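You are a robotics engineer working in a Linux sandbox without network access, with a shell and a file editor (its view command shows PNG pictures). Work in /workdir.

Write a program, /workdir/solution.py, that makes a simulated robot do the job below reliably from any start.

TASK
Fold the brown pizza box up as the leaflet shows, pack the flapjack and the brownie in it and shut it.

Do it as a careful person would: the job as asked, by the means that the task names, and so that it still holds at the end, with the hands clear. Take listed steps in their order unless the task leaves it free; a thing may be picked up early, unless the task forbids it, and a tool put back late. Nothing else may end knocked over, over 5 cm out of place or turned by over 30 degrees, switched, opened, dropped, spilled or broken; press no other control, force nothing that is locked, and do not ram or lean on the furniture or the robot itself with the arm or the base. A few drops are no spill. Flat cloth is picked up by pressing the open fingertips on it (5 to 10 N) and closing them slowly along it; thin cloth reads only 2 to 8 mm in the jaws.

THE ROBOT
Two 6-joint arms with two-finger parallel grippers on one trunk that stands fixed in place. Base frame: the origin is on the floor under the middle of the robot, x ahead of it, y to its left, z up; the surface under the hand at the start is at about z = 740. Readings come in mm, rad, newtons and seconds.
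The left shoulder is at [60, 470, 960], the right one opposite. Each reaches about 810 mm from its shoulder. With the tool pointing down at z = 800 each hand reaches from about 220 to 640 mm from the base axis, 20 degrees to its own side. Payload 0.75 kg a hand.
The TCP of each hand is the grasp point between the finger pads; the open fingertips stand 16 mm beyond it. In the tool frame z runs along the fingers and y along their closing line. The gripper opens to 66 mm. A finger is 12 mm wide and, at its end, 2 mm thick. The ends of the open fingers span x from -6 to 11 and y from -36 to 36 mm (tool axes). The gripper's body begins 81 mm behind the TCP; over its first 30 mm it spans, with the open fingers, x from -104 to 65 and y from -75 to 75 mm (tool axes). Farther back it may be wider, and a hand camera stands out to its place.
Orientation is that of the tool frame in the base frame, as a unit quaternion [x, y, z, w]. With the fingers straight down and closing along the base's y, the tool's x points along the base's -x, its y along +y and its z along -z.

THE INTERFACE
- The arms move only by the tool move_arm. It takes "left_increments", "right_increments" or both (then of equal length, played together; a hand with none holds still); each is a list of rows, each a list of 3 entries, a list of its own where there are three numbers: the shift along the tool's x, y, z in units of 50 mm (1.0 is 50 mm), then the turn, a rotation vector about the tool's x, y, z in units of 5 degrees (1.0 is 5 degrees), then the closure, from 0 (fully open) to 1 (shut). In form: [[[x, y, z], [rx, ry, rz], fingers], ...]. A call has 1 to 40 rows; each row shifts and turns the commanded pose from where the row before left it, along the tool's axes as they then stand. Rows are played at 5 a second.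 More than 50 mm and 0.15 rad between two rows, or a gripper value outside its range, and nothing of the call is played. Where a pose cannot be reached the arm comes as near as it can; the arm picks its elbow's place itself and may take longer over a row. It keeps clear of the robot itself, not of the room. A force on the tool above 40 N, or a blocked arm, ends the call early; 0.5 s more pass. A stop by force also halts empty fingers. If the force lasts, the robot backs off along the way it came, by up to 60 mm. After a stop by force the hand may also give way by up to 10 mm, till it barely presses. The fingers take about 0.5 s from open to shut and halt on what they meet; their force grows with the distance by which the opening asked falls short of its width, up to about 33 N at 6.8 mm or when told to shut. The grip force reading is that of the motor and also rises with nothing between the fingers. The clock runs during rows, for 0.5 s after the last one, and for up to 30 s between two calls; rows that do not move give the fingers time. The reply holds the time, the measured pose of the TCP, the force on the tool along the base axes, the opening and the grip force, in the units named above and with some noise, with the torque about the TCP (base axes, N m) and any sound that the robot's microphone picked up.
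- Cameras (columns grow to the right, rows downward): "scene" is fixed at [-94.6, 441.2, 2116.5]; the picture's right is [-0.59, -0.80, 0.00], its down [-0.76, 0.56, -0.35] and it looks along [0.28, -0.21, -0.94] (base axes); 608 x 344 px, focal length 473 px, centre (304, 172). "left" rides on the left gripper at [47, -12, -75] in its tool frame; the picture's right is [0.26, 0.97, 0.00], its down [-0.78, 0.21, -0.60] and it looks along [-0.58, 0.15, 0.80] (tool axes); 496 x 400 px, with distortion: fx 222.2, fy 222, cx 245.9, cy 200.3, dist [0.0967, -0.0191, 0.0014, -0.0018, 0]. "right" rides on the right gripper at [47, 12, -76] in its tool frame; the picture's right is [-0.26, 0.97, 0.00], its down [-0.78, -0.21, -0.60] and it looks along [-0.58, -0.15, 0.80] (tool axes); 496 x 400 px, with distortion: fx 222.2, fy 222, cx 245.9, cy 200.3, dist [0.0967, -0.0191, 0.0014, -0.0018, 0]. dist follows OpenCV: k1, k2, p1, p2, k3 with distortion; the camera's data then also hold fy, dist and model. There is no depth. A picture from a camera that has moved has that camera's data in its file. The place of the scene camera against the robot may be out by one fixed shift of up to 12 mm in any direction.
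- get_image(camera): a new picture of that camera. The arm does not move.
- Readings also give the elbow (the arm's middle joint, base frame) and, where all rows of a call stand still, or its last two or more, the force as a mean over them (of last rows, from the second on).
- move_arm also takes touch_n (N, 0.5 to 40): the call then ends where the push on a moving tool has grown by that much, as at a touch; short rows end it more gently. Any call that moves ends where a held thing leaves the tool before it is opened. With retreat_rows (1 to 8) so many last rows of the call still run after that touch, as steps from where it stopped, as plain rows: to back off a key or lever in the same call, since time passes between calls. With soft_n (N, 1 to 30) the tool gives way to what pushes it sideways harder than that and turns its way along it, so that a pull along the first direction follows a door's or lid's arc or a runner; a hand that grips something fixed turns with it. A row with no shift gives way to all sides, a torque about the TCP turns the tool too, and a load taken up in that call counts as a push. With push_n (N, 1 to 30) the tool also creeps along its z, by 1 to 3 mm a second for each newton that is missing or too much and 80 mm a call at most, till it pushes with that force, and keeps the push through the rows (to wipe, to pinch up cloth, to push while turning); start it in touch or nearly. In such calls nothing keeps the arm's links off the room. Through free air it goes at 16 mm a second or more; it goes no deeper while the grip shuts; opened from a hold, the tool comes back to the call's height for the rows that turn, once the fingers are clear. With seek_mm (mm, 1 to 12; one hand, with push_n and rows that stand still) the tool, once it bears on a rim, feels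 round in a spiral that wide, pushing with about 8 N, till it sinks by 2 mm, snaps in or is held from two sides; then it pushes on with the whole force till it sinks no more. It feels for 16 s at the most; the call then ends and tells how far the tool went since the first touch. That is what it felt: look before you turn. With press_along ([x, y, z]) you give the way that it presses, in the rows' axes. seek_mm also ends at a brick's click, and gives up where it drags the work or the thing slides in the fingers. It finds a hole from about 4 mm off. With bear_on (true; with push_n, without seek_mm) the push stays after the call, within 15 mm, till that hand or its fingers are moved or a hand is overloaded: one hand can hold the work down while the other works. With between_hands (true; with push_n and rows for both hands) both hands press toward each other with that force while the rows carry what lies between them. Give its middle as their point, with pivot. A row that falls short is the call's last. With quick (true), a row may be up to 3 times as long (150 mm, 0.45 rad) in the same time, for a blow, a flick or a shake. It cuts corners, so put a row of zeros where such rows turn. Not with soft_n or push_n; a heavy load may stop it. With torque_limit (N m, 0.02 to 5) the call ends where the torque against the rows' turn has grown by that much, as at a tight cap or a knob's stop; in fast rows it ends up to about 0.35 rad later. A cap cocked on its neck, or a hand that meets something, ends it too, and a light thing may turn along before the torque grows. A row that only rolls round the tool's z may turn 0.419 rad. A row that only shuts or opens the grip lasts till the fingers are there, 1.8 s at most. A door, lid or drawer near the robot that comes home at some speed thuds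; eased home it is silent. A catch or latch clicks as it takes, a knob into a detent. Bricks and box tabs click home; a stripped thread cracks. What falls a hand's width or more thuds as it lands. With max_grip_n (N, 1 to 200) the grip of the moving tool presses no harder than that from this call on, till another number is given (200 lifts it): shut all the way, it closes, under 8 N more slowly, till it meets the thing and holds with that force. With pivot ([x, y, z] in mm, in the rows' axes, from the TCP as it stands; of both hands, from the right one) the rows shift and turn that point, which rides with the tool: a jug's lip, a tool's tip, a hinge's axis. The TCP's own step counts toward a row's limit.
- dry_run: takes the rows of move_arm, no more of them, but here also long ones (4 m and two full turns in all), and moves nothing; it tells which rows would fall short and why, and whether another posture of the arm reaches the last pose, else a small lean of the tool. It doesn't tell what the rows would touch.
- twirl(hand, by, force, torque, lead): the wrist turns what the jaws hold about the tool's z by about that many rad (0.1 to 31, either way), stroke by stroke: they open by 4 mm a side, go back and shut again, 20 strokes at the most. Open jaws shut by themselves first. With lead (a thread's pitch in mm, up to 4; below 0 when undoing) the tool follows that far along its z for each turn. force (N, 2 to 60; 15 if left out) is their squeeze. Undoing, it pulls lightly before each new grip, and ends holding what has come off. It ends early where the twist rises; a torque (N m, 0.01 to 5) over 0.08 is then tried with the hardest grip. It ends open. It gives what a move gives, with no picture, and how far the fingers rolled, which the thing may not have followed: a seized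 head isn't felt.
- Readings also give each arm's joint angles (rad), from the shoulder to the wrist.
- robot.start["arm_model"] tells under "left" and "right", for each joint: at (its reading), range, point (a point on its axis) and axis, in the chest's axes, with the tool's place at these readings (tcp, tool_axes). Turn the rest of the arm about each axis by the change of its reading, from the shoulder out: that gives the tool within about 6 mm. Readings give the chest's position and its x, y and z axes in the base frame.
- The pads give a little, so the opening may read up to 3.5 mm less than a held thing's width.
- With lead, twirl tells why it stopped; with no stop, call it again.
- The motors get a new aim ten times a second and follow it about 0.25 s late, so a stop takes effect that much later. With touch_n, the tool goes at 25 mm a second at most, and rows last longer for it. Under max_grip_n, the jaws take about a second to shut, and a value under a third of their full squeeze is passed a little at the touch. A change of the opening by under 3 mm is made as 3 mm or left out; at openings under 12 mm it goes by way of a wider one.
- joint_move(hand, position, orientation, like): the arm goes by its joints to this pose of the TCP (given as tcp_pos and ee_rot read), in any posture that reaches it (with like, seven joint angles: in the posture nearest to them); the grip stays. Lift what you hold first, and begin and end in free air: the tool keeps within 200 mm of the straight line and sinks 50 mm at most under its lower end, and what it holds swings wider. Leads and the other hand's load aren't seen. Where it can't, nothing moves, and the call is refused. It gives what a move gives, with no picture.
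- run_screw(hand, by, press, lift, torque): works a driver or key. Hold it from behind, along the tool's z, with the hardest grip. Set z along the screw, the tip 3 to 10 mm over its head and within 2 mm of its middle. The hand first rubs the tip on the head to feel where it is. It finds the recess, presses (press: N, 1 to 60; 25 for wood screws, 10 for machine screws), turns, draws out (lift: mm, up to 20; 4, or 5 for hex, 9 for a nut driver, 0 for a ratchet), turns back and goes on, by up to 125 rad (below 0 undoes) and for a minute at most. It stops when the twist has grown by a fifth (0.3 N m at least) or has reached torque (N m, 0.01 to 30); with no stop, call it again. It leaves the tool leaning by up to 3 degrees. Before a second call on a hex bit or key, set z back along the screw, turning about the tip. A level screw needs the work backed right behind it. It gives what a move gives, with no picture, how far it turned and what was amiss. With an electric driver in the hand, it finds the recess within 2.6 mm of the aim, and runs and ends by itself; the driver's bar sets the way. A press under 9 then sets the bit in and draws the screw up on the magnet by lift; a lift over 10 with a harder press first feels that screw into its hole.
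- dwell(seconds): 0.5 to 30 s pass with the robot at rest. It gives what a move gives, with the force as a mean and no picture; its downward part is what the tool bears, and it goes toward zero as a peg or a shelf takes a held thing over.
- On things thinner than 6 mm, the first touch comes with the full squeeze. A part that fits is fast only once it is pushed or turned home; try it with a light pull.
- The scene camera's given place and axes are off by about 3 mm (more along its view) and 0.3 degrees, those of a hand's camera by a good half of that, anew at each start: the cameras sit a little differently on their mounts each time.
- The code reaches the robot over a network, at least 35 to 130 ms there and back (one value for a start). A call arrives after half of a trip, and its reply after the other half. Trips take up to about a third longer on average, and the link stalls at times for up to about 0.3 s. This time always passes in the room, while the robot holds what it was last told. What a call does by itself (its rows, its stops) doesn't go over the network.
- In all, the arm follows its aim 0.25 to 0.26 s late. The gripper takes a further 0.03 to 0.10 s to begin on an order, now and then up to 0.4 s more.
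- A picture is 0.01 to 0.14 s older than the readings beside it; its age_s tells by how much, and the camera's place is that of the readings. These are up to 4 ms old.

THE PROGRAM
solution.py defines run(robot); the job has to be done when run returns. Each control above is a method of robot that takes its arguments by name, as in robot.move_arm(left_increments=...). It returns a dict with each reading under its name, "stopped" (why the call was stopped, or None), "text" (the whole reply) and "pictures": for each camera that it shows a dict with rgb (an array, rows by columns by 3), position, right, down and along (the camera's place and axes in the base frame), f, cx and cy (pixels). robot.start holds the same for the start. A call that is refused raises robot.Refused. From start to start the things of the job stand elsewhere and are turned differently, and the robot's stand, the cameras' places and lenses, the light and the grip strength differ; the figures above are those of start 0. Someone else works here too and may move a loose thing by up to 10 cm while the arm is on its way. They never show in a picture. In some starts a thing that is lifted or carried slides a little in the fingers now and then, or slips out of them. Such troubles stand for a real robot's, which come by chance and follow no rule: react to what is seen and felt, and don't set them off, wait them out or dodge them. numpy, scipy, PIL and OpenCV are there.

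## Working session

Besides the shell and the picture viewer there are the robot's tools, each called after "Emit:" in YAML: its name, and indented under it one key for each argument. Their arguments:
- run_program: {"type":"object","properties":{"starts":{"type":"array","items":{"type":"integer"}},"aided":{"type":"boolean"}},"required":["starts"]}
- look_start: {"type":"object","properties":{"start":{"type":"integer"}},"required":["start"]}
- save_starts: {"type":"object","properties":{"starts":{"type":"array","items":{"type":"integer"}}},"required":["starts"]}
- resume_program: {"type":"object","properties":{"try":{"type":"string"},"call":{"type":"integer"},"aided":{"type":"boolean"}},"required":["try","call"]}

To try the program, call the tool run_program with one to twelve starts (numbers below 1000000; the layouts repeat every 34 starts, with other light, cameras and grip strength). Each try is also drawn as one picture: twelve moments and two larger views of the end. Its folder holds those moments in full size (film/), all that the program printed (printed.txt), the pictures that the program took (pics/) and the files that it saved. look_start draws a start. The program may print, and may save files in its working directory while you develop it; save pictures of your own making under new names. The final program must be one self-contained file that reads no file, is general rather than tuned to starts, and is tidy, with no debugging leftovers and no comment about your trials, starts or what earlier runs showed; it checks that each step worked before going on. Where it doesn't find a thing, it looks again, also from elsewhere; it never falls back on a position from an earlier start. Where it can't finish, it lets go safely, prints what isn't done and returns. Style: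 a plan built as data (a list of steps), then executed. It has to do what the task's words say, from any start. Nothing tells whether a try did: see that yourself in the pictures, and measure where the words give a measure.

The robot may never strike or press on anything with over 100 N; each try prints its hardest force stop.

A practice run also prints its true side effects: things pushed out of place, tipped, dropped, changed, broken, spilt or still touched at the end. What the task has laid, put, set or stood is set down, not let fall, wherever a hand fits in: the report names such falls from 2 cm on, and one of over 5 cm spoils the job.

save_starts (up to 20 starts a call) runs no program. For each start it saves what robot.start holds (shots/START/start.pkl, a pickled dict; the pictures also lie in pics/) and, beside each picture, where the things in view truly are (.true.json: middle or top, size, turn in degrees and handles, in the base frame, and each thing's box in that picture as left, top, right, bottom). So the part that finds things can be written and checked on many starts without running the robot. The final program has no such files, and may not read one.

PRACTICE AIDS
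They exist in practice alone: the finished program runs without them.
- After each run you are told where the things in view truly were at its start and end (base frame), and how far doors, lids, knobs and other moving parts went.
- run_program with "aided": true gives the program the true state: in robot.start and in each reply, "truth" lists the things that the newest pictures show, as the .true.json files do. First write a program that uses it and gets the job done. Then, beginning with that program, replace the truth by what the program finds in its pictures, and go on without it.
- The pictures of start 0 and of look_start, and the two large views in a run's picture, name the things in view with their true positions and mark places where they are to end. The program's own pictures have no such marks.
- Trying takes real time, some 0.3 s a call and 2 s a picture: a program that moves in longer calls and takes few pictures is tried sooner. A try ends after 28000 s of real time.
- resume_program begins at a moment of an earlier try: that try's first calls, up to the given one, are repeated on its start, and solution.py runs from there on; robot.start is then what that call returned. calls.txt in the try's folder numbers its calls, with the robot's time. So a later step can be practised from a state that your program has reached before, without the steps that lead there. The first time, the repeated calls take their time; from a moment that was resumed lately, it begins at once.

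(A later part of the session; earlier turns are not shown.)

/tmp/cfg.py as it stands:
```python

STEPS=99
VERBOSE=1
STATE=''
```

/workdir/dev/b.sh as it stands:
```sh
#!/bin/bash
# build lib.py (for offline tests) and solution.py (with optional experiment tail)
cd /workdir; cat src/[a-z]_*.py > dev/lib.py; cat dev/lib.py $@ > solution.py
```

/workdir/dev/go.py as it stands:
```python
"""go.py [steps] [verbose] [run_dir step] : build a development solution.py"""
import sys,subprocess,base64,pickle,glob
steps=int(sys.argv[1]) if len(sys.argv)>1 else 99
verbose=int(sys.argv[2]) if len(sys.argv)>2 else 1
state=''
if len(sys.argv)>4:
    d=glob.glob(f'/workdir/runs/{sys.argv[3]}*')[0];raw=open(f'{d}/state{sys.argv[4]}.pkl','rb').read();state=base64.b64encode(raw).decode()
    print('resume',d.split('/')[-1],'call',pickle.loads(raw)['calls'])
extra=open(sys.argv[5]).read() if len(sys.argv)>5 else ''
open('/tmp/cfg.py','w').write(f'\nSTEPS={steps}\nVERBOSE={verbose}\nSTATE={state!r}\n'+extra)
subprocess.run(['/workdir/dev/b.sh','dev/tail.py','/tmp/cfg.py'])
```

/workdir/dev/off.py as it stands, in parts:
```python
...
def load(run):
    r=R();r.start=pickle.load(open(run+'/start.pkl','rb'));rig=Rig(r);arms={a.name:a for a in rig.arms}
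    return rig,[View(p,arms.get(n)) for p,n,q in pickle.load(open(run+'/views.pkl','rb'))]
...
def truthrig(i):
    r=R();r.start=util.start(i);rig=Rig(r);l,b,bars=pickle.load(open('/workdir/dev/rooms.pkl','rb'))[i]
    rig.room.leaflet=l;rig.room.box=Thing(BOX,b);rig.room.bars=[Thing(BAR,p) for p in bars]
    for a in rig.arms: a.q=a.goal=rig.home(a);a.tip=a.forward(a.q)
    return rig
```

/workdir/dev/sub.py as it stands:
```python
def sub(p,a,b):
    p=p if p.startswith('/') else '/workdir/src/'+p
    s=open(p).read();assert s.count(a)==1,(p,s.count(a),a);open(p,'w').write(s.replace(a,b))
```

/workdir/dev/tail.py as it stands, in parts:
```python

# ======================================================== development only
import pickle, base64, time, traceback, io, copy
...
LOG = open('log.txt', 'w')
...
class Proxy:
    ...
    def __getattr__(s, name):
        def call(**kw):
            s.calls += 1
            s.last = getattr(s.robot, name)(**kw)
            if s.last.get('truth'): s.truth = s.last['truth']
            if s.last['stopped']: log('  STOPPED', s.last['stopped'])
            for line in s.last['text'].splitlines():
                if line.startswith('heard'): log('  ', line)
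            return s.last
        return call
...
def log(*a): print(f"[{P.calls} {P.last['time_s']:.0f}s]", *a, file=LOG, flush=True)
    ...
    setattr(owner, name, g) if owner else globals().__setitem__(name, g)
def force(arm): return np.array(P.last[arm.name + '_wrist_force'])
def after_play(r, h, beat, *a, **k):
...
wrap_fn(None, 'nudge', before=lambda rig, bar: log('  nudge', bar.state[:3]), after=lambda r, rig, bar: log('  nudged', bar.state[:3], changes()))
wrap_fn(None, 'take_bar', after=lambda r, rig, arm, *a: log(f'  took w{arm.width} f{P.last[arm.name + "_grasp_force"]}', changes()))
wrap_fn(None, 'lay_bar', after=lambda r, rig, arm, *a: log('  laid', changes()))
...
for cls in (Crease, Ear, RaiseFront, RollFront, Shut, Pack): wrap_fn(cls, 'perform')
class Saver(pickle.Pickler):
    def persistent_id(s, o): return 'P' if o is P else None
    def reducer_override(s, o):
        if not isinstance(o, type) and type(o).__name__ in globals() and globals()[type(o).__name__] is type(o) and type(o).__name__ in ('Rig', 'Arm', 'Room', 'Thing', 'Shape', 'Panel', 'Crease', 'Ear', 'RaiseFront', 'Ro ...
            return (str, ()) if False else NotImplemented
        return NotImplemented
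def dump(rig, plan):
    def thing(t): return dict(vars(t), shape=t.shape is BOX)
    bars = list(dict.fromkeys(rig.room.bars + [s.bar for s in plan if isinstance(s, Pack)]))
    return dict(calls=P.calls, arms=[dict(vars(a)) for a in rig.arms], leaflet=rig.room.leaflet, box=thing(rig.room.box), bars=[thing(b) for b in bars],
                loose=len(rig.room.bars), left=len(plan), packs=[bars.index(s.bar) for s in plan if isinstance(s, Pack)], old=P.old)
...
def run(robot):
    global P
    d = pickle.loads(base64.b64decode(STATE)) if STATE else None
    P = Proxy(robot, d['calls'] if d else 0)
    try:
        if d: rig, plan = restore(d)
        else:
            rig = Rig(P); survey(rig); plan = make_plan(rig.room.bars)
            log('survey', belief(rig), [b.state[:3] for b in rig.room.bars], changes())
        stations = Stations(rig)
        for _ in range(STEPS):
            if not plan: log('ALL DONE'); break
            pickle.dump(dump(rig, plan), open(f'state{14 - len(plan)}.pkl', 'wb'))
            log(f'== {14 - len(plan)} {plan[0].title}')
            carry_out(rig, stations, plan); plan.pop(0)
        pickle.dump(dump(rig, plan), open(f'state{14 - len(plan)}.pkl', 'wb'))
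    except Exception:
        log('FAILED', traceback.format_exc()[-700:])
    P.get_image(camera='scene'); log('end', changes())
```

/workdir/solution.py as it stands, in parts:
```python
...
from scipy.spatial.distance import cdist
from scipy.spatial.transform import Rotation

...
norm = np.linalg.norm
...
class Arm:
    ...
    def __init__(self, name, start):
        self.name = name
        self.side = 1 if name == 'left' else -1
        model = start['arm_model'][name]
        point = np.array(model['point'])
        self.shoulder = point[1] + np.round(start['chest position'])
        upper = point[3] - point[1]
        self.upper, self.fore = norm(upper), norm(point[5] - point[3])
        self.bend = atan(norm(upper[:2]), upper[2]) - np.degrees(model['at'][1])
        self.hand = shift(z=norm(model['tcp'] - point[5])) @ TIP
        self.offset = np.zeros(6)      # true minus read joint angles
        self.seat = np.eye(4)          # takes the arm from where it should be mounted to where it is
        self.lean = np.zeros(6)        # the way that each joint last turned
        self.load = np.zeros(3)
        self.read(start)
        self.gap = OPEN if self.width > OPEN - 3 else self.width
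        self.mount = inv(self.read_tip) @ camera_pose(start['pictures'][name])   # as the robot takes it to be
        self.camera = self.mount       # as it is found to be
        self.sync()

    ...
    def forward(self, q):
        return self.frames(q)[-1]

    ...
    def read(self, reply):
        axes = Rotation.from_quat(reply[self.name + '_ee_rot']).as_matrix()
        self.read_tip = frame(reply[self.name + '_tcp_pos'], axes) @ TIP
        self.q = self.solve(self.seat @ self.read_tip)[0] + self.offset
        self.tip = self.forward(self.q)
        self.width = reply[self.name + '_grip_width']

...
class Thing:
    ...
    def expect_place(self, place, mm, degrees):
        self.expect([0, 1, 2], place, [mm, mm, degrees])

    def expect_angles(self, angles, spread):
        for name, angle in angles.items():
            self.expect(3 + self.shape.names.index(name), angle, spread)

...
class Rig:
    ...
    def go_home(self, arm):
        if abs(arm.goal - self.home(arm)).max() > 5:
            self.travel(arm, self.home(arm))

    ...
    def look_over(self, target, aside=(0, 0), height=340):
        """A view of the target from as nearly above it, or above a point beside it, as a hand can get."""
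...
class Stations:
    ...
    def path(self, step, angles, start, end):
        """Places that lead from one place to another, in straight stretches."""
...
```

```bash
cd /workdir && python3 - <<'E'
s=open('dev/tail.py').read()
a=s.index('class Saver');b=s.index('def dump')
open('dev/tail.py','w').write(s[:a]+s[b:])
E
python3 dev/go.py 99 1; python3 -c "import ast;ast.parse(open('/workdir/solution.py').read())"
```

```text
(no output)
```

Emit:
run_program:
  starts: [12,24]
  aided: true

```text
start 12: the program crashed; ended at 115 s after 33 calls; force stops 0; side effects: none; picture: runs/047_start12/film.png
truly, at the start (base frame, mm): brown pizza box middle [330.0, 9.0, 741.0], turned 0.0 degrees; flapjack middle [257.0, -355.0, 748.0], turned -143.0 degrees; brown pizza box inside top [330.0, 11.0, 743.0], turned 0.0 degrees; brownie middle [443.0, -264.0, 748.0], turned -76.0 degrees; brown pizza box back wall middle [329.0, 129.0, 741.0], turned to -0.0 degrees (shut 90.0, open 0.0); brown pizza box right side middle [445.0, 10.0, 741.0], turned to -0.0 degrees (shut 90.0, open 0.0); brown pizza box right back ear middle [444.0, 127.0, 741.0], turned to 0.0 degrees (shut 90.0, open 0.0); brown pizza box left side middle [214.0, 9.0, 741.0], turned to 0.0 degrees (shut 90.0, open 0.0); brown pizza box left back ear middle [214.0, 126.0, 741.0], turned to 0.0 degrees (shut 90.0, open 0.0); brown pizza box front wall middle [330.0, -111.0, 741.0], turned to -0.0 degrees (shut 90.0, open 0.0); brown pizza box lid middle [329.0, 244.0, 741.0], turned to 0.0 degrees (shut 90.0, open 0.0); brown pizza box right front ear middle [445.0, -108.0, 741.0], turned to -0.0 degrees (shut 90.0, open 0.0); brown pizza box wall top middle [330.0, -143.0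, 741.0], turned to -0.0 degrees (shut 90.0, open 0.0); brown pizza box right lid wing middle [433.0, 248.0, 741.0], turned to 0.0 degrees (shut 90.0, open 0.0); brown pizza box left front ear middle [215.0, -109.0, 741.0], turned to -0.0 degrees (shut 90.0, open 0.0); brown pizza box left lid wing middle [224.0, 248.0, 741.0], turned to 0.0 degrees (shut 90.0, open 0.0)
truly, at the end (base frame, mm): brown pizza box middle [330.0, 9.0, 741.0], turned 0.0 degrees; flapjack middle [257.0, -355.0, 748.0], turned -143.0 degrees; brown pizza box inside top [330.0, 11.0, 743.0], turned 0.0 degrees; brownie middle [443.0, -264.0, 748.0], turned -76.0 degrees; brown pizza box inner wall middle [330.0, -174.0, 741.0], turned to -0.0 degrees (shut 90.0, open 0.0); brown pizza box right front ear middle [445.0, -108.0, 741.0], turned to -0.0 degrees (shut 90.0, open 0.0); brown pizza box wall top middle [330.0, -143.0, 741.0], turned to -0.0 degrees (shut 90.0, open 0.0); brown pizza box front wall middle [330.0, -111.0, 741.0], turned to -0.0 degrees (shut 90.0, open 0.0); brown pizza box left front ear middle [215.0, -109.0, 741.0], turned to -0.0 degrees (shut 90.0, open 0.0); brown pizza box right side middle [445.0, 10.0, 741.0], turned to -0.0 degrees (shut 90.0, open 0.0); brown pizza box left side middle [214.0, 9.0, 741.0], turned to 0.0 degrees (shut 90.0, open 0.0); brown pizza box right back ear middle [444.0, 127.0, 741.0], turned to 0.0 degrees (shut 90.0, open 0.0); brown pizza box back wall middle [329.0, 129.0, 741.0], turned to -0.0 degrees (shut 90.0, open 0.0); leaflet middle [662.0, 91.0, 873.0], turned -91.0 degrees; brown pizza box lid flap middle [328.0, 355.0, 741.0], turned to 0.0 degrees (shut 90.0, open 0.0)
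truly, parts that move: brown pizza box back wall turns from 90 (shut) to 0 (open) degrees: -0 at the start, -0 to -0 on the way, -0 at the end; brown pizza box right side turns from 90 (shut) to 0 (open) degrees: -0 at the start, -0 to -0 on the way, -0 at the end; brown pizza box right back ear turns from 90 (shut) to 0 (open) degrees: 0 at the start, 0 to 0 on the way, 0 at the end; brown pizza box left side turns from 90 (shut) to 0 (open) degrees: 0 at the start, 0 to 0 on the way, 0 at the end; brown pizza box left back ear turns from 90 (shut) to 0 (open) degrees: 0 at the start, 0 to 0 on the way, 0 at the end; brown pizza box front wall turns from 90 (shut) to 0 (open) degrees: -0 at the start, -0 to -0 on the way, -0 at the end; brown pizza box lid turns from 90 (shut) to 0 (open) degrees: 0 at the start, 0 to 0 on the way, 0 at the end; brown pizza box right front ear turns from 90 (shut) to 0 (open) degrees: -0 at the start, -0 to -0 on the way, -0 at the end
Traceback (most recent call last):
  File "solution.py", line 2113, in run
    carry_out(rig, stations, plan); plan.pop(0)
    ~~~~~~~~~^^^^^^^^^^^^^^^^^^^^^
  File "solution.py", line 1993, in carry_out
    cast = prepare(rig, stations, steps)
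  File "solution.py", line 2062, in g
    try: r = f(*a, **k)
             ~^^^^^^^^^
  File "solution.py", line 1976, in prepare
    park(rig, in_the_way[0], np.vstack([swept, swept_by_plan(steps, row, here, angles)]))
    ~~~~^^^^^^^^^^^^^^^^^^^^^^^^^^^^^^^^^^^^^^^^^^^^^^^^^^^^^^^^^^^^^^^^^^^^^^^^^^^^^^^^^
  File "solution.py", line 2062, in g
    try: r = f(*a, **k)
             ~^^^^^^^^^
  File "solution.py", line 1843, in park
    take_bar(rig, arm, bar, grip)
    ~~~~~~~~^^^^^^^^^^^^^^^^^^^^^
  File "solution.py", line 2062, in g
    try: r = f(*a, **k)
             ~^^^^^^^^^
  File "solution.py", line 1803, in take_bar
    rig.confirm(arm, bar)
    ~~~~~~~~~~~^^^^^^^^^^
  File "solution.py", line 2066, in g
    if after: after(r, *a, **k)
              ~~~~~^^^^^^^^^^^^
  File "solution.py", line 2074, in <lambda>
    wrap_fn(Rig, 'confirm', after=lambda r, rig, arm, thing: VERBOSE and log(f'   {arm.name[0]} confirm', belief(rig) if thing.shape is BOX else thing.state[:3], changes()))
                                                                         ~~~^^^^^^^^^^^^^^^^^^^^^^^^^^^^^^^^^^^^^^^^^^^^^^^^^^^^^^^^^^^^^^^^^^^^^^^^^^^^^^^^^^^^^^^^^^^^^^^^
  File "solution.py", line 2036, in log
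    def log(*a): print(f"[{P.calls} {P.last['time_s']:.0f}s]", *a, file=LOG, flush=True)
                                     ~~~~~~^^^^^^^^^^
KeyError: 'time_s'

During handling of the above exception, another exception occurred:

Traceback (most recent call last):
  File "solution.py", line 2116, in run
    log('FAILED', traceback.format_exc()[-700:])
    ~~~^^^^^^^^^^^^^^^^^^^^^^^^^^^^^^^^^^^^^^^^^
  File "solution.py", line 2036, in log
    def log(*a): print(f"[{P.calls} {P.last['time_s']:.0f}s]", *a, file=LOG, flush=True)
                                     ~~~~~~^^^^^^^^^^
KeyError: 'time_s'

start 24: the program crashed; ended at 129 s after 35 calls; force stops 0; side effects: none; picture: runs/047_start24/film.png
truly, at the start (base frame, mm): brown pizza box middle [468.0, 274.0, 741.0], turned 10.0 degrees; flapjack middle [387.0, -24.0, 748.0], turned 71.0 degrees; brown pizza box inside top [468.0, 276.0, 743.0], turned 10.0 degrees; brownie middle [613.0, -176.0, 748.0], turned 118.0 degrees; brown pizza box left side middle [355.0, 254.0, 741.0], turned to 0.0 degrees (shut 90.0, open 0.0); brown pizza box left back ear middle [334.0, 369.0, 741.0], turned to 0.0 degrees (shut 90.0, open 0.0); brown pizza box left front ear middle [376.0, 138.0, 741.0], turned to -0.0 degrees (shut 90.0, open 0.0); brown pizza box back wall middle [447.0, 392.0, 741.0], turned to -0.0 degrees (shut 90.0, open 0.0); brown pizza box front wall middle [490.0, 156.0, 741.0], turned to -0.0 degrees (shut 90.0, open 0.0); brown pizza box left lid wing middle [323.0, 490.0, 741.0], turned to 0.0 degrees (shut 90.0, open 0.0); brown pizza box inner wall middle [501.0, 93.0, 741.0], turned to -0.0 degrees (shut 90.0, open 0.0); brown pizza box wall top middle [496.0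, 124.0, 741.0], turned to -0.0 degrees (shut 90.0, open 0.0); brown pizza box lid middle [426.0, 506.0, 741.0], turned to 0.0 degrees (shut 90.0, open 0.0); brown pizza box right side middle [582.0, 295.0, 741.0], turned to -0.0 degrees (shut 90.0, open 0.0); brown pizza box right back ear middle [561.0, 410.0, 741.0], turned to 0.0 degrees (shut 90.0, open 0.0); brown pizza box right front ear middle [603.0, 179.0, 741.0], turned to -0.0 degrees (shut 90.0, open 0.0)
truly, at the end (base frame, mm): brown pizza box middle [468.0, 274.0, 741.0], turned 10.0 degrees; flapjack middle [387.0, -24.0, 748.0], turned 71.0 degrees; brown pizza box inside top [468.0, 276.0, 743.0], turned 10.0 degrees; brownie middle [613.0, -176.0, 748.0], turned 118.0 degrees; brown pizza box left front ear middle [376.0, 138.0, 741.0], turned to -0.0 degrees (shut 90.0, open 0.0); brown pizza box inner wall middle [501.0, 93.0, 741.0], turned to -0.0 degrees (shut 90.0, open 0.0); brown pizza box wall top middle [496.0, 124.0, 741.0], turned to -0.0 degrees (shut 90.0, open 0.0); brown pizza box front wall middle [490.0, 156.0, 741.0], turned to -0.0 degrees (shut 90.0, open 0.0); brown pizza box left side middle [355.0, 254.0, 741.0], turned to 0.0 degrees (shut 90.0, open 0.0); brown pizza box right front ear middle [603.0, 179.0, 741.0], turned to -0.0 degrees (shut 90.0, open 0.0); brown pizza box right side middle [582.0, 295.0, 741.0], turned to -0.0 degrees (shut 90.0, open 0.0); brown pizza box left back ear middle [334.0, 369.0, 741.0], turned to 0.0 degrees (shut 90.0, open 0.0); brown pizza box back wall middle [447.0, 392.0, 741.0], turned to -0.0 degrees (shut 90.0, open 0.0)
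truly, parts that move: brown pizza box left side turns from 90 (shut) to 0 (open) degrees: 0 at the start, 0 to 0 on the way, 0 at the end; brown pizza box left back ear turns from 90 (shut) to 0 (open) degrees: 0 at the start, 0 to 0 on the way, 0 at the end; brown pizza box left front ear turns from 90 (shut) to 0 (open) degrees: -0 at the start, -0 to -0 on the way, -0 at the end; brown pizza box back wall turns from 90 (shut) to 0 (open) degrees: -0 at the start, -0 to -0 on the way, -0 at the end; brown pizza box front wall turns from 90 (shut) to 0 (open) degrees: -0 at the start, -0 to -0 on the way, -0 at the end; brown pizza box left lid wing turns from 90 (shut) to 0 (open) degrees: 0 at the start, 0 to 0 on the way, 0 at the end; brown pizza box inner wall turns from 90 (shut) to 0 (open) degrees: -0 at the start, -0 to -0 on the way, -0 at the end; brown pizza box wall top turns from 90 (shut) to 0 (open) degrees: -0 at the start, -0 to -0 on the way, -0 at the end
Traceback (most recent call last):
  File "solution.py", line 2113, in run
    carry_out(rig, stations, plan); plan.pop(0)
    ~~~~~~~~~^^^^^^^^^^^^^^^^^^^^^
  File "solution.py", line 1993, in carry_out
    cast = prepare(rig, stations, steps)
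  File "solution.py", line 2062, in g
    try: r = f(*a, **k)
             ~^^^^^^^^^
  File "solution.py", line 1976, in prepare
    park(rig, in_the_way[0], np.vstack([swept, swept_by_plan(steps, row, here, angles)]))
    ~~~~^^^^^^^^^^^^^^^^^^^^^^^^^^^^^^^^^^^^^^^^^^^^^^^^^^^^^^^^^^^^^^^^^^^^^^^^^^^^^^^^^
  File "solution.py", line 2062, in g
    try: r = f(*a, **k)
             ~^^^^^^^^^
  File "solution.py", line 1843, in park
    take_bar(rig, arm, bar, grip)
    ~~~~~~~~^^^^^^^^^^^^^^^^^^^^^
  File "solution.py", line 2062, in g
    try: r = f(*a, **k)
             ~^^^^^^^^^
  File "solution.py", line 1803, in take_bar
    rig.confirm(arm, bar)
    ~~~~~~~~~~~^^^^^^^^^^
  File "solution.py", line 2066, in g
    if after: after(r, *a, **k)
              ~~~~~^^^^^^^^^^^^
  File "solution.py", line 2074, in <lambda>
    wrap_fn(Rig, 'confirm', after=lambda r, rig, arm, thing: VERBOSE and log(f'   {arm.name[0]} confirm', belief(rig) if thing.shape is BOX else thing.state[:3], changes()))
                                                                         ~~~^^^^^^^^^^^^^^^^^^^^^^^^^^^^^^^^^^^^^^^^^^^^^^^^^^^^^^^^^^^^^^^^^^^^^^^^^^^^^^^^^^^^^^^^^^^^^^^^
  File "solution.py", line 2036, in log
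    def log(*a): print(f"[{P.calls} {P.last['time_s']:.0f}s]", *a, file=LOG, flush=True)
                                     ~~~~~~^^^^^^^^^^
KeyError: 'time_s'

During handling of the above exception, another exception occurred:

Traceback (most recent call last):
  File "solution.py", line 2116, in run
    log('FAILED', traceback.format_exc()[-700:])
    ~~~^^^^^^^^^^^^^^^^^^^^^^^^^^^^^^^^^^^^^^^^^
  File "solution.py", line 2036, in log
    def log(*a): print(f"[{P.calls} {P.last['time_s']:.0f}s]", *a, file=LOG, flush=True)
                                     ~~~~~~^^^^^^^^^^
KeyError: 'time_s'
```

```bash
cd /workdir && cat > /tmp/e.py <<'E'
from sub import sub
sub('/workdir/dev/tail.py','''            s.last = getattr(s.robot, name)(**kw)
            if s.last.get('truth'): s.truth = s.last['truth']
            if s.last['stopped']: log('  STOPPED', s.last['stopped'])
            for line in s.last['text'].splitlines():
                if line.startswith('heard'): log('  ', line)
            return s.last''','''            reply = getattr(s.robot, name)(**kw)
            s.last = {**s.last, **reply}
            if reply.get('truth'): s.truth = reply['truth']
            if reply.get('stopped'): log('  STOPPED', reply['stopped'])
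            for line in reply.get('text', '').splitlines():
                if line.startswith('heard'): log('  ', line)
            return reply''')
sub('/workdir/dev/tail.py','''        log('FAILED', traceback.format_exc()[-700:])''','''        print('FAILED', traceback.format_exc()[-700:], file=LOG, flush=True)''')
E
./py /tmp/e.py
cat > dev/mock.py <<'E'
"""mock.py layout... : run solution.py (development build) on an ideal kinematic robot"""
import sys,os,runpy,time,pickle,util,numpy as np
os.makedirs('/tmp/mock',exist_ok=True)
src=open('/workdir/solution.py').read()
for i in map(int,sys.argv[1:]):
    os.makedirs(f'/tmp/mock/{i}',exist_ok=True);os.chdir(f'/tmp/mock/{i}')
    G={'__name__':'sol'};import types;m=types.ModuleType('sol');sys.modules['sol']=m;G=m.__dict__
    tail=src.index('# ======================================================== development only')
    exec(src[:tail],G)
    class Mock:
        start=util.start(i%34);t=0;soft=False;rows=0
        def reply(s):
            r={'stopped':None,'text':'heard: click' if s.click else '','time_s':s.t}
            for a in s.rig.arms:
                p=a.forward(a.goal)@G['inv'](G['TIP'])
                r.update({a.name+'_tcp_pos':p[:3,3],a.name+'_ee_rot':G['Rotation'].from_matrix(p[:3,:3]).as_quat(),a.name+'_grip_width':max(a.gap,51 if s.soft else 1.8) if a.gap==0 else a.gap,a.name+'_wrist_force':[0,0,0],a.name+'_grasp_force':0})
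            return r
        click=False
        def move_arm(s,max_grip_n=None,**kw):
            if max_grip_n: s.soft=max_grip_n<10
            n={len(v) for k,v in kw.items() if 'incr' in k};assert len(n)==1;n=n.pop();assert 1<=n<=40
            for k,v in kw.items():
                if 'incr' in k:
                    for sh,ro,g in v: assert np.linalg.norm(sh)<=1 and np.linalg.norm(ro)*5<=8.59 and 0<=g<=1
            s.t+=n/5+.5;return s.reply()
        def dwell(s,seconds): s.t+=seconds;return s.reply()
        def get_image(s,camera): return {'pictures':{camera:s.start['pictures'][camera]}}
    M=Mock()
    def survey(rig):
        M.rig=rig;l,b,bars=pickle.load(open('/workdir/dev/rooms.pkl','rb'))[i%34]
        for a in sorted(rig.arms,key=lambda a:-a.tip[2,3]): rig.go_home(a)
        rig.room.leaflet=l;rig.room.box=G['Thing'](G['BOX'],b);rig.room.bars=[G['Thing'](G['BAR'],p) for p in bars]
    rnd=np.random.default_rng(i)
    def inspect(rig,guesses,focus=(0,0),*a,**k):
        box=rig.room.box;rig.look_over(G['apply'](box.pose,np.array([[*focus,0]]))[0])
        box.expect_angles(guesses[0],1)
        if guesses==[{}]: box.expect_place(box.state[:3]+rnd.normal(size=3)*[3,3,1],1,1)
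    G['survey']=survey;G['inspect']=inspect;G['Rig'].confirm=lambda *a,**k:None
    if os.path.exists('/workdir/dev/mock_extra.py'): exec(open('/workdir/dev/mock_extra.py').read(),G)
    exec(src[tail:],G);G['VERBOSE']=0
    t=time.time();G['run'](M);G['LOG'].close()
    L=open('log.txt').read()
    print(i,'DONE' if 'ALL DONE' in L else 'FAIL',f'cpu {time.time()-t:.0f} robot {M.t:.0f}s calls {G["P"].calls}',*(f'{k} {L.count("  "+k+" ")}' for k in('slide','park','nudge','TROUBLE')),flush=True)
    for l in [l for l in L.splitlines() if 'TROUBLE' in l][:3]: print('    ',l[:150])
    if 'FAILED' in L: print('    ',L[L.index('FAILED'):][-300:])
E
python3 dev/go.py 99 1; export OMP_NUM_THREADS=1; (./py dev/mock.py 12 > /tmp/o1 2>&1 &  ./py dev/mock.py 21 > /tmp/o2 2>&1; wait); cat /tmp/o1 /tmp/o2; cat /tmp/mock/12/log.txt | cut -c1-120
```

```text
12 DONE cpu 82 robot 783s calls 262 slide 4 park 1 nudge 0 TROUBLE 0
fold up the right wall: a bar is out of reach
fold up the right wall: a bar is out of reach
fold up the right wall: a bar is out of reach
fold up the right wall: a bar is out of reach
21 FAIL cpu 3 robot 46s calls 21 slide 0 park 0 nudge 6 TROUBLE 4
     [8 31s]   TROUBLE in nudge: a bar is out of reach 
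     [11 35s]   TROUBLE in nudge: a bar is out of reach 
     [14 39s]   TROUBLE in nudge: a bar is out of reach 
     FAILED Traceback (most recent call last):
  File "<string>", line 100, in run
  File "<string>", line 2003, in carry_out
sol.Trouble: could not fold up the right wall

[21 46s] end 

[2 5s] survey [330.   9.   0.]  [array([ 257., -355., -143.]), array([ 443., -264.,  -76.])] 
[2 5s] == 0 fold up the right wall
[2 5s]   cast left spare 10 at [330.   9.   0.]
[17 53s]   inspect [330.   9.   0.] RS=89 rb=-20 rf=-20 | 
[17 53s] == 1 fold up the left wall
[17 53s]   park [ 443. -264.  -76.]
[22 62s]   took w51 f0 
[26 68s]   laid 
[27 70s]   parked [ 445. -410.  -90.] 
[27 70s]   slide [330.   9.   0.] -> [420. -60.   8.]
[31 81s]   slid to [420. -60.   8.] 
[35 92s]   inspect [420. -57.   9.] RS=89 rb=-20 rf=-20 | 
[35 92s]   cast left spare 13 at [420. -57.   9.]
[50 148s]   inspect [420. -57.   9.] RS=89 rb=-20 rf=-20 LS=89 lb=-20 lf=-20 | 
[50 148s] == 2 fold in the right front ear
[50 148s]   slide [420. -57.   9.] -> [400. -30.   8.]
[54 158s]   slid to [400. -30.   8.] 
[58 169s]   inspect [402. -25.   7.] RS=89 rb=-20 rf=-20 LS=89 lb=-20 lf=-20 | 
[58 169s]   cast right spare 21 at [402. -25.   7.]
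[71 214s]   inspect [402. -25.   7.] RS=89 rb=-20 rf=80 LS=89 lb=-20 lf=-20 | 
[71 214s] == 3 fold in the left front ear
[71 214s]   cast right spare 24 at [402. -25.   7.]
[84 259s]   inspect [402. -25.   7.] RS=89 rb=-20 rf=80 LS=89 lb=-20 lf=80 | 
[84 259s] == 4 fold in the right back ear
[84 259s]   cast left spare 13 at [402. -25.   7.]
[97 305s]   inspect [402. -25.   7.] RS=89 rb=80 rf=80 LS=89 lb=-20 lf=80 | 
[97 305s] == 5 fold in the left back ear
[97 305s]   cast left spare 13 at [402. -25.   7.]
[110 352s]   inspect [402. -25.   7.] RS=89 rb=80 rf=80 LS=89 lb=80 lf=80 | 
[110 352s] == 6 fold up the front wall
[110 352s]   cast right spare 20 at [402. -25.   7.]
[127 403s]   inspect [402. -25.   7.] FW=48 RS=89 rb=80 rf=80 LS=89 lb=80 lf=80 | 
[127 403s] == 7 roll the inner wall over and lock it
[127 403s]   slide [402. -25.   7.] -> [380. -90.   8.]
[131 413s]   slid to [380. -90.   8.] 
[135 423s]   inspect [378. -94.   8.] FW=48 RS=89 rb=80 rf=80 LS=89 lb=80 lf=80 | 
[135 423s]   cast right spare 17 at [378. -94.   8.]
[152 476s]   inspect [378. -94.   8.] FW=90 WT=80 IW=100 RS=90 rb=80 rf=90 LS=90 lb=80 lf=90 | 
[152 476s] == 8 fold up the right wing
[152 476s]   cast left spare 16 at [378. -94.   8.]
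[167 524s]   inspect [378. -94.   8.] FW=90 WT=80 IW=100 RS=90 rw=91 rb=80 rf=90 LS=90 lb=80 lf=90 | 
[167 524s] == 9 fold up the left wing
[167 524s]   slide [378. -94.   8.] -> [ 380. -150.   -8.]
[171 533s]   slid to [ 380. -150.   -8.] 
[175 541s]   inspect [ 383. -150.   -7.] FW=90 WT=80 IW=100 RS=90 rw=91 rb=80 rf=90 LS=90 lb=80 lf=90 | 
[175 541s]   cast right spare 15 at [ 383. -150.   -7.]
[190 588s]   inspect [ 383. -150.   -7.] FW=90 WT=80 IW=100 RS=90 rw=91 rb=80 rf=90 LS=90 lw=91 lb=80 lf=90 | 
[190 588s] == 10 fold up the flap
[190 588s]   cast left spare 14 at [ 383. -150.   -7.]
[207 644s]   inspect [ 383. -150.   -7.] FW=90 WT=80 IW=100 FL=62 RS=90 rw=91 rb=80 rf=90 LS=90 lw=91 lb=80 lf=90 | 
[207 644s] == 11 pack a bar
[207 644s]   cast right spare 20 at [ 383. -150.   -7.]
[212 653s]   took w51 f0 
[217 668s]   laid 
[222 680s]   inspect [ 377. -150.   -8.] FW=90 WT=80 IW=100 FL=62 RS=90 rw=91 rb=80 rf=90 LS=90 lw=91 lb=80 lf=90 | 
[222 680s] == 12 pack a bar
[222 680s]   cast right spare 25 at [ 377. -150.   -8.]
[227 688s]   took w51 f0 
[232 696s]   laid 
[237 704s]   inspect [ 383. -147.   -7.] FW=90 WT=80 IW=100 FL=62 RS=90 rw=91 rb=80 rf=90 LS=90 lw=91 lb=80 lf=90 | 
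[237 704s] == 13 shut the lid
[237 704s]   cast left spare 12 at [ 383. -147.   -7.]
[261 783s]   inspect [ 383. -147.   -7.] FW=90 WT=80 IW=100 BW=89 LID=92 FL=87 RS=90 rw=91 rb=90 rf=90 LS=90 lw=91 lb=90
[261 783s] ALL DONE
[262 783s] end 
```

Emit:
run_program:
  starts: [12,24]
  aided: true

```text
start 12: the program ran to its end; ended at 267 s after 92 calls; force stops 4, the hardest at 43 N; side effects: none; picture: runs/048_start12/film.png
truly, at the start (base frame, mm): brown pizza box middle [330.0, 9.0, 741.0], turned 0.0 degrees; flapjack middle [257.0, -355.0, 748.0], turned -143.0 degrees; brown pizza box inside top [330.0, 11.0, 743.0], turned 0.0 degrees; brownie middle [443.0, -264.0, 748.0], turned -76.0 degrees; brown pizza box back wall middle [329.0, 129.0, 741.0], turned to -0.0 degrees (shut 90.0, open 0.0); brown pizza box right side middle [445.0, 10.0, 741.0], turned to -0.0 degrees (shut 90.0, open 0.0); brown pizza box right back ear middle [444.0, 127.0, 741.0], turned to 0.0 degrees (shut 90.0, open 0.0); brown pizza box left side middle [214.0, 9.0, 741.0], turned to 0.0 degrees (shut 90.0, open 0.0); brown pizza box left back ear middle [214.0, 126.0, 741.0], turned to 0.0 degrees (shut 90.0, open 0.0); brown pizza box front wall middle [330.0, -111.0, 741.0], turned to -0.0 degrees (shut 90.0, open 0.0); brown pizza box lid middle [329.0, 244.0, 741.0], turned to 0.0 degrees (shut 90.0, open 0.0); brown pizza box right front ear middle [445.0, -108.0, 741.0], turned to -0.0 degrees (shut 90.0, open 0.0); brown pizza box wall top middle [330.0, -143.0, 741.0], turned to -0.0 degrees (shut 90.0, open 0.0); brown pizza box right lid wing middle [433.0, 248.0, 741.0], turned to 0.0 degrees (shut 90.0, open 0.0); brown pizza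 box left front ear middle [215.0, -109.0, 741.0], turned to -0.0 degrees (shut 90.0, open 0.0); brown pizza box left lid wing middle [224.0, 248.0, 741.0], turned to 0.0 degrees (shut 90.0, open 0.0)
truly, at the end (base frame, mm): brown pizza box middle [352.0, -31.0, 742.0], turned 2.0 degrees; flapjack middle [257.0, -355.0, 748.0], turned -143.0 degrees; brown pizza box inside top [352.0, -29.0, 743.0], turned 2.0 degrees; brownie middle [452.0, -443.0, 748.0], turned -89.0 degrees; brown pizza box lid flap middle [341.0, 314.0, 742.0], turned to 0.0 degrees (shut 90.0, open 0.0)
truly, parts that move: brown pizza box back wall turns from 90 (shut) to 0 (open) degrees: -0 at the start, -0 to -0 on the way, 0 at the end; brown pizza box right side turns from 90 (shut) to 0 (open) degrees: -0 at the start, -0 to -0 on the way, 0 at the end; brown pizza box right back ear turns from 90 (shut) to 0 (open) degrees: 0 at the start, 0 to 0 on the way, 0 at the end; brown pizza box left side turns from 90 (shut) to 0 (open) degrees: 0 at the start, 0 to 0.2 on the way, 0.2 at the end; brown pizza box left back ear turns from 90 (shut) to 0 (open) degrees: 0 at the start, 0 to 0.1 on the way, 0.1 at the end; brown pizza box front wall turns from 90 (shut) to 0 (open) degrees: -0 at the start, -0 to -0 on the way, 0 at the end; brown pizza box lid turns from 90 (shut) to 0 (open) degrees: 0 at the start, 0 to 0 on the way, -0 at the end; brown pizza box right front ear turns from 90 (shut) to 0 (open) degrees: -0 at the start, -0 to -0 on the way, 0 at the end
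fold up the right wall: stopped: stopped in row 3 (left hand): the force on the tool passed its limit at 43 N (the readings are from after the stop); the commanded pose is now the measured one
fold up the right wall: stopped: stopped in row 13 (left hand): the force on the tool passed its limit at 42 N (the readings are from after the stop); the commanded pose is now the measured one
fold up the right wall: stopped: stopped in row 3 (left hand): the force on the tool passed its limit at 42 N (the readings are from after the stop); the commanded pose is now the measured one
fold up the right wall: stopped: stopped in row 13 (left hand): the force on the tool passed its limit at 41 N (the readings are from after the stop); the commanded pose is now the measured one

start 24: the program ran to its end; ended at 610 s after 208 calls; force stops 5, the hardest at 42 N; side effects: none; picture: runs/048_start24/film.png
truly, at the start (base frame, mm): brown pizza box middle [468.0, 274.0, 741.0], turned 10.0 degrees; flapjack middle [387.0, -24.0, 748.0], turned 71.0 degrees; brown pizza box inside top [468.0, 276.0, 743.0], turned 10.0 degrees; brownie middle [613.0, -176.0, 748.0], turned 118.0 degrees; brown pizza box left side middle [355.0, 254.0, 741.0], turned to 0.0 degrees (shut 90.0, open 0.0); brown pizza box left back ear middle [334.0, 369.0, 741.0], turned to 0.0 degrees (shut 90.0, open 0.0); brown pizza box left front ear middle [376.0, 138.0, 741.0], turned to -0.0 degrees (shut 90.0, open 0.0); brown pizza box back wall middle [447.0, 392.0, 741.0], turned to -0.0 degrees (shut 90.0, open 0.0); brown pizza box front wall middle [490.0, 156.0, 741.0], turned to -0.0 degrees (shut 90.0, open 0.0); brown pizza box left lid wing middle [323.0, 490.0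, 741.0], turned to 0.0 degrees (shut 90.0, open 0.0); brown pizza box inner wall middle [501.0, 93.0, 741.0], turned to -0.0 degrees (shut 90.0, open 0.0); brown pizza box wall top middle [496.0, 124.0, 741.0], turned to -0.0 degrees (shut 90.0, open 0.0); brown pizza box lid middle [426.0, 506.0, 741.0], turned to 0.0 degrees (shut 90.0, open 0.0); brown pizza box right side middle [582.0, 295.0, 741.0], turned to -0.0 degrees (shut 90.0, open 0.0); brown pizza box right back ear middle [561.0, 410.0, 741.0], turned to 0.0 degrees (shut 90.0, open 0.0); brown pizza box right front ear middle [603.0, 179.0, 741.0], turned to -0.0 degrees (shut 90.0, open 0.0)
truly, at the end (base frame, mm): brown pizza box middle [424.0, -1.0, 742.0], turned -29.0 degrees; flapjack middle [616.0, 710.0, 748.0], turned 60.0 degrees; brown pizza box inside top [425.0, 1.0, 743.0], turned -29.0 degrees; brownie middle [613.0, -176.0, 748.0], turned 118.0 degrees
truly, parts that move: brown pizza box left side turns from 90 (shut) to 0 (open) degrees: 0 at the start, 0 to 0.2 on the way, 0 at the end; brown pizza box left back ear turns from 90 (shut) to 0 (open) degrees: 0 at the start, 0 to 0.2 on the way, 0.2 at the end; brown pizza box left front ear turns from 90 (shut) to 0 (open) degrees: -0 at the start, -0 to -0 on the way, 0 at the end; brown pizza box back wall turns from 90 (shut) to 0 (open) degrees: -0 at the start, -0.2 to 0.2 on the way, -0 at the end; brown pizza box front wall turns from 90 (shut) to 0 (open) degrees: -0 at the start, -0 to 0.1 on the way, 0 at the end; brown pizza box left lid wing turns from 90 (shut) to 0 (open) degrees: 0 at the start, 0 to 0.1 on the way, 0.1 at the end; brown pizza box inner wall turns from 90 (shut) to 0 (open) degrees: -0 at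 the start, -0 to -0 on the way, -0 at the end; brown pizza box wall top turns from 90 (shut) to 0 (open) degrees: -0 at the start, -0 to -0 on the way, 0 at the end
fold up the right wall: stopped: stopped in row 8 (left hand): the force on the tool passed its limit at 40 N (the readings are from after the stop); the commanded pose is now the measured one
fold up the left wall: stopped: stopped in row 10 (right hand): the force on the tool passed its limit at 40 N (the readings are from after the stop); the commanded pose is now the measured one
fold up the left wall: stopped: stopped in row 7 (right hand): the force on the tool passed its limit at 41 N (the readings are from after the stop); the commanded pose is now the measured one
fold up the left wall: stopped: stopped in row 6 (right hand): the force on the tool passed its limit at 41 N (the readings are from after the stop); the commanded pose is now the measured one
fold up the left wall: stopped: stopped in row 7 (right hand): the force on the tool passed its limit at 42 N (the readings are from after the stop); the commanded pose is now the measured one
```

```bash
cd /workdir && cat > dev/lg.sh <<'E'
#!/bin/bash
# lg.sh run-prefix [from [to]]
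cd /workdir; for d in runs/$1*; do echo "## $d"; sed 's/  */ /g; s/\. / /g; s/\.\]/]/g; s/\[ /[/g; s/-0 /0 /g; s/-0\]/0]/g; s/ (the readings are.*//; s/the force on the tool passed its limit/force/' $d/log.txt | sed -n "${2:-1},${3:-400}p" | cut -c1-${W:-170}; done
E
dev/lg.sh 048
```

```text
## runs/048_start12
[31 81s] survey err [nan nan nan] [array([437., -265., -76]), array([249., -357., 38])] fx=257 fy=-355 fz=748 fyaw=-143 bx=443 by=-264 bz=748 byaw=-76
[31 81s] == 0 fold up the right wall
[31 81s] park [437 -265 -76]
[33 114s] r confirm [437 -262 -76] x=330 y=9
[37 121s] took w46.0 f3.7 bx=437 bz=778
[41 128s] laid bx=452 by=-443 bz=748 byaw=-89
[42 128s] r confirm [447 -442 -90] 
[43 131s] parked [447 -442 -90] 
[43 131s] slide [321 10 0] -> [340 -30 0]
[45 138s] l confirm err [-6 -1 0] 
[46 141s] l take lag[-1 1 -1] F[-4 7 21] w66 x=331 y=6
[48 144s] l leave lag[1 4 -1] F[0 0 -2] w66 x=350 y=-27 yaw=2
[48 144s] slid to [340 -30 0] 
[52 155s] inspect err [nan nan nan] | 
[52 155s] cast right spare 16 at [343 -26 2]
[54 161s] l confirm err [-8 0 0] 
[55 164s] l hold lag[0 1 1] F[-1 5 39] w0 
[56 165s] STOPPED stopped in row 3 (left hand): force at 43 N
[56 165s] TROUBLE in come: stopped: stopped in row 3 (left hand): force at 43 N
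[61 180s] inspect [344 -28 2] | 
[61 180s] cast right spare 16 at [344 -28 2]
[63 186s] l confirm err [-8 0 0] 
[64 189s] STOPPED stopped in row 13 (left hand): force at 42 N
[64 189s] TROUBLE in play: stopped: stopped in row 13 (left hand): force at 42 N
[69 204s] inspect err [nan nan nan] | 
[69 204s] cast right spare 16 at [345 -29 2]
[71 210s] l confirm err [-8 0 0] 
[72 213s] l hold lag[-1 4 1] F[0 2 33] w0 
[74 217s] r confirm err [-6 2 0] 
[75 220s] r touch lag[1 0 1] F[-11 -10 18] w64 
[76 221s] STOPPED stopped in row 3 (left hand): force at 42 N
[76 221s] TROUBLE in play: stopped: stopped in row 3 (left hand): force at 42 N
[83 242s] inspect err [nan nan nan] | 
[83 242s] cast right spare 16 at [345 -29 2]
[85 248s] l confirm err [-8 0 0] 
[86 252s] STOPPED stopped in row 13 (left hand): force at 41 N
[86 252s] TROUBLE in play: stopped: stopped in row 13 (left hand): force at 41 N
[91 266s] inspect err [nan nan nan] | 
FAILED Traceback (most recent call last):
 File "solution.py", line 2114, in run
 carry_out(rig, stations, plan); plan.pop(0)
 ~~~~~~~~~^^^^^^^^^^^^^^^^^^^^^
 File "solution.py", line 2003, in carry_out
 raise Trouble(f'could not {step.title}')
<run_path>.Trouble: could not fold up the right wall

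[92 266s] end 
## runs/048_start24
[33 90s] survey err [nan nan nan] [array([388., -23., 71]), array([615., -180., -62])] fx=387 fy=-24 fz=748 fyaw=71 bx=613 by=-176 bz=748 byaw=118
[33 90s] == 0 fold up the right wall
[33 90s] park [388 -23 71]
[35 128s] l confirm [388 -22 71] x=468 y=274 yaw=10
[39 135s] took w50.4 f3.1 fx=384 fy=-20 fz=775
[44 154s] laid fx=616 fy=710 fz=748 fyaw=60
[45 154s] l confirm [620 711 59] 
[46 162s] parked [620 711 59] 
[46 162s] slide [471 276 10] -> [420 0 -30]
[48 170s] l confirm err [0 1 0] 
[49 172s] l take lag[-1 3 -1] F[-6 6 22] w65 
[52 184s] l leave lag[-1 -1 -3] F[1 1 -1] w66 x=439 y=35 yaw=-17
[52 184s] slid to [420 0 -30] 
[62 210s] seek_box
[69 226s] inspect [441 36 -18] | 
[69 226s] slide [441 36 -18] -> [420 0 -30]
[71 230s] r confirm err [2 1 -1] 
[72 233s] r take lag[2 2 0] F[-3 -7 20] w66 x=440 y=37
[74 237s] r leave lag[0 4 0] F[-1 0 -2] w66 x=421 y=7 yaw=-21
[74 237s] slid to [420 0 -30] 
[78 250s] inspect [422 10 -21] | 
[78 250s] cast right spare 11 at [422 10 -21]
[80 255s] l confirm err [2 2 0] 
[81 258s] l hold lag[4 0 2] F[-6 4 32] w0 
[83 262s] r confirm err [3 3 0] 
[84 264s] r touch lag[1 -1 1] F[-7 -10 16] w64 
[85 266s] STOPPED stopped in row 8 (left hand): force at 40 N
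[85 266s] TROUBLE in play: stopped: stopped in row 8 (left hand): force at 40 N
[92 287s] inspect [422 8 -21] | 
[92 287s] slide [422 8 -21] -> [420 0 -30]
[94 293s] r confirm err [2 2 -1] 
[95 296s] r take lag[1 0 0] F[-2 -6 21] w66 
[97 299s] r leave lag[-1 1 -2] F[0 0 -1] w66 
[97 299s] slid to [420 0 -30] 
[101 312s] inspect [421 7 -22] | 
[101 312s] cast right spare 10 at [421 7 -22]
[103 318s] l confirm err [2 1 0] 
[104 321s] l hold lag[2 1 3] F[-5 4 32] w0 y=6
[106 324s] r confirm err [2 2 0] 
[107 327s] r touch lag[4 -3 0] F[-6 -12 16] w64 
[108 329s] r push lag[0 -2 0] F[15 2 -1] w66 
[109 332s] r flick lag[3 -4 -3] F[16 3 7] w66 RS=46 x=419
[110 335s] r bend lag[-8 -5 -12] F[1 0 0] w22 RS=19
[112 345s] r back lag[3 -1 0] F[0 -1 -2] w44 
[113 348s] l let go lag[2 1 2] F[-1 0 0] w0 
[118 363s] inspect [421 7 -22] RS=24 | 
[118 363s] slide [421 7 -22] -> [420 0 -30]
[120 369s] r confirm err [3 1 -1] 
[121 371s] r take lag[1 1 0] F[-2 -6 18] w65 
[123 375s] r leave lag[0 2 1] F[-1 -1 0] w66 x=417
[123 375s] slid to [420 0 -30] 
[127 388s] inspect [420 7 -23] RS=21 | 
[127 388s] cast right spare 12 at [420 7 -23]
[129 393s] l confirm err [2 2 0] 
[130 396s] l hold lag[1 2 3] F[-7 5 36] w0 y=3
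[132 401s] r confirm err [2 0 -1] 
[133 405s] r reach lag[10 -1 4] F[6 4 -1] w66 RS=43 x=419 yaw=-22
[134 408s] r bend lag[8 0 7] F[3 -1 11] w22 RS=140 rb=-10 rf=-10
[140 422s] r back lag[0 0 1] F[0 0 -2] w44 RS=96 rb=-44 rf=-44
[141 425s] l let go lag[0 3 -2] F[0 0 -1] w0 
[146 441s] inspect [421 5 -23] RS=96 rb=-20 rf=-20 | 
[146 441s] == 1 fold up the left wall
[146 441s] slide [421 5 -23] -> [420 0 -30]
[148 447s] r confirm err [3 2 0] rf:-20/-44 
[149 450s] r take lag[0 -3 -3] F[0 2 -1] w2 x=417
[151 453s] r leave lag[1 0 1] F[0 0 0] w30 y=-4 yaw=-30
[151 453s] slid to [420 0 -30] 
[155 465s] inspect [419 -3 -30] RS=95 rb=-44 rf=-20 | 
[155 465s] cast left spare 8 at [419 -3 -30]
[157 471s] r confirm err [2 0 0] rf:-20/-44 
[158 474s] r hold lag[1 0 2] F[-1 -6 36] w0 RS=87
[159 476s] STOPPED stopped in row 10 (right hand): force at 40 N
[159 476s] TROUBLE in come: stopped: stopped in row 10 (right hand): force at 40 N
[165 494s] inspect [421 -2 -30] RS=85 rb=-44 rf=-20 | 
[165 494s] cast left spare 15 at [421 -2 -30]
[167 500s] r confirm err [2 1 0] rf:-20/-44 
[168 503s] r hold lag[1 -1 2] F[1 -2 35] w0 
[170 506s] l confirm err [3 3 0] rf:-20/-44 
[171 509s] l touch lag[-1 2 0] F[-7 5 18] w66 
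[172 511s] STOPPED stopped in row 7 (right hand): force at 41 N
[172 511s] TROUBLE in play: stopped: stopped in row 7 (right hand): force at 41 N
[179 532s] inspect [422 -2 -30] RS=84 rb=-44 rf=-20 | 
[179 532s] cast left spare 15 at [422 -2 -30]
[181 538s] r confirm err [1 0 0] rf:-20/-44 
[182 542s] r hold lag[3 -2 2] F[-1 -6 34] w0 x=420
[184 545s] l confirm err [3 2 0] rf:-20/-44 
[185 548s] l touch lag[-1 1 0] F[-5 6 14] w66 y=-2
[186 549s] STOPPED stopped in row 6 (right hand): force at 41 N
[186 549s] TROUBLE in play: stopped: stopped in row 6 (right hand): force at 41 N
[193 571s] inspect [424 -1 -29] RS=83 rb=-44 rf=-20 | 
[193 571s] cast left spare 16 at [424 -1 -29]
[195 577s] r confirm err [2 1 0] rf:-20/-42 
[196 580s] r hold lag[0 -1 2] F[-1 -6 34] w0 x=422
[198 584s] l confirm err [3 2 0] rf:-20/-42 
[199 586s] l touch lag[0 2 0] F[-6 5 16] w66 
[200 588s] STOPPED stopped in row 7 (right hand): force at 42 N
[200 588s] TROUBLE in play: stopped: stopped in row 7 (right hand): force at 42 N
[207 610s] inspect [426 0 -29] RS=83 rb=-44 rf=-20 | 
FAILED Traceback (most recent call last):
 File "solution.py", line 2114, in run
 carry_out(rig, stations, plan); plan.pop(0)
 ~~~~~~~~~^^^^^^^^^^^^^^^^^^^^^
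 File "solution.py", line 2003, in carry_out
 raise Trouble(f'could not {step.title}')
<run_path>.Trouble: could not fold up the left wall

[208 610s] end 
```

```bash
cd /workdir && ls runs/048_start24/pics | grep png | tr '\n' ' '; ls runs/048_start24/film; grep -n "short\|fell" -m5 dev/arm.py dev/ops0.py | cut -c1-200; sed -n 108,112p runs/048_start24/calls.txt
```

```text
000_left.png 000_right.png 000_scene.png 004_scene.png 006_left.png 009_left.png 011_left.png 015_left.png 018_left.png 020_left.png 024_right.png 027_right.png 029_right.png 032_right.png 036_right.png 039_right.png 047_left.png 060_left.png 064_left.png 074_left.png 077_left.png 081_left.png 083_scene.png 085_left.png 089_left.png 092_right.png 099_right.png 103_left.png 106_right.png 116_left.png 119_right.png 126_left.png 130_left.png 133_right.png 146_left.png 150_right.png 156_right.png 160_left.png 163_right.png 177_left.png 181_right.png 187_right.png 191_right.png 198_right.png 202_right.png 205_left.png 214_right.png 217_right.png 220_left.png 229_right.png 232_right.png 235_left.png 244_right.png 246_scene.png 00_0s.png
01_30s.png
02_57s.png
03_81s.png
04_144s.png
05_182s.png
06_221s.png
07_279s.png
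08_348s.png
09_420s.png
10_528s.png
11_610s.png
108 329.4 s move_arm
109 331.5 s move_arm
110 335.1 s move_arm
111 342.7 s dwell
112 345.2 s move_arm
```

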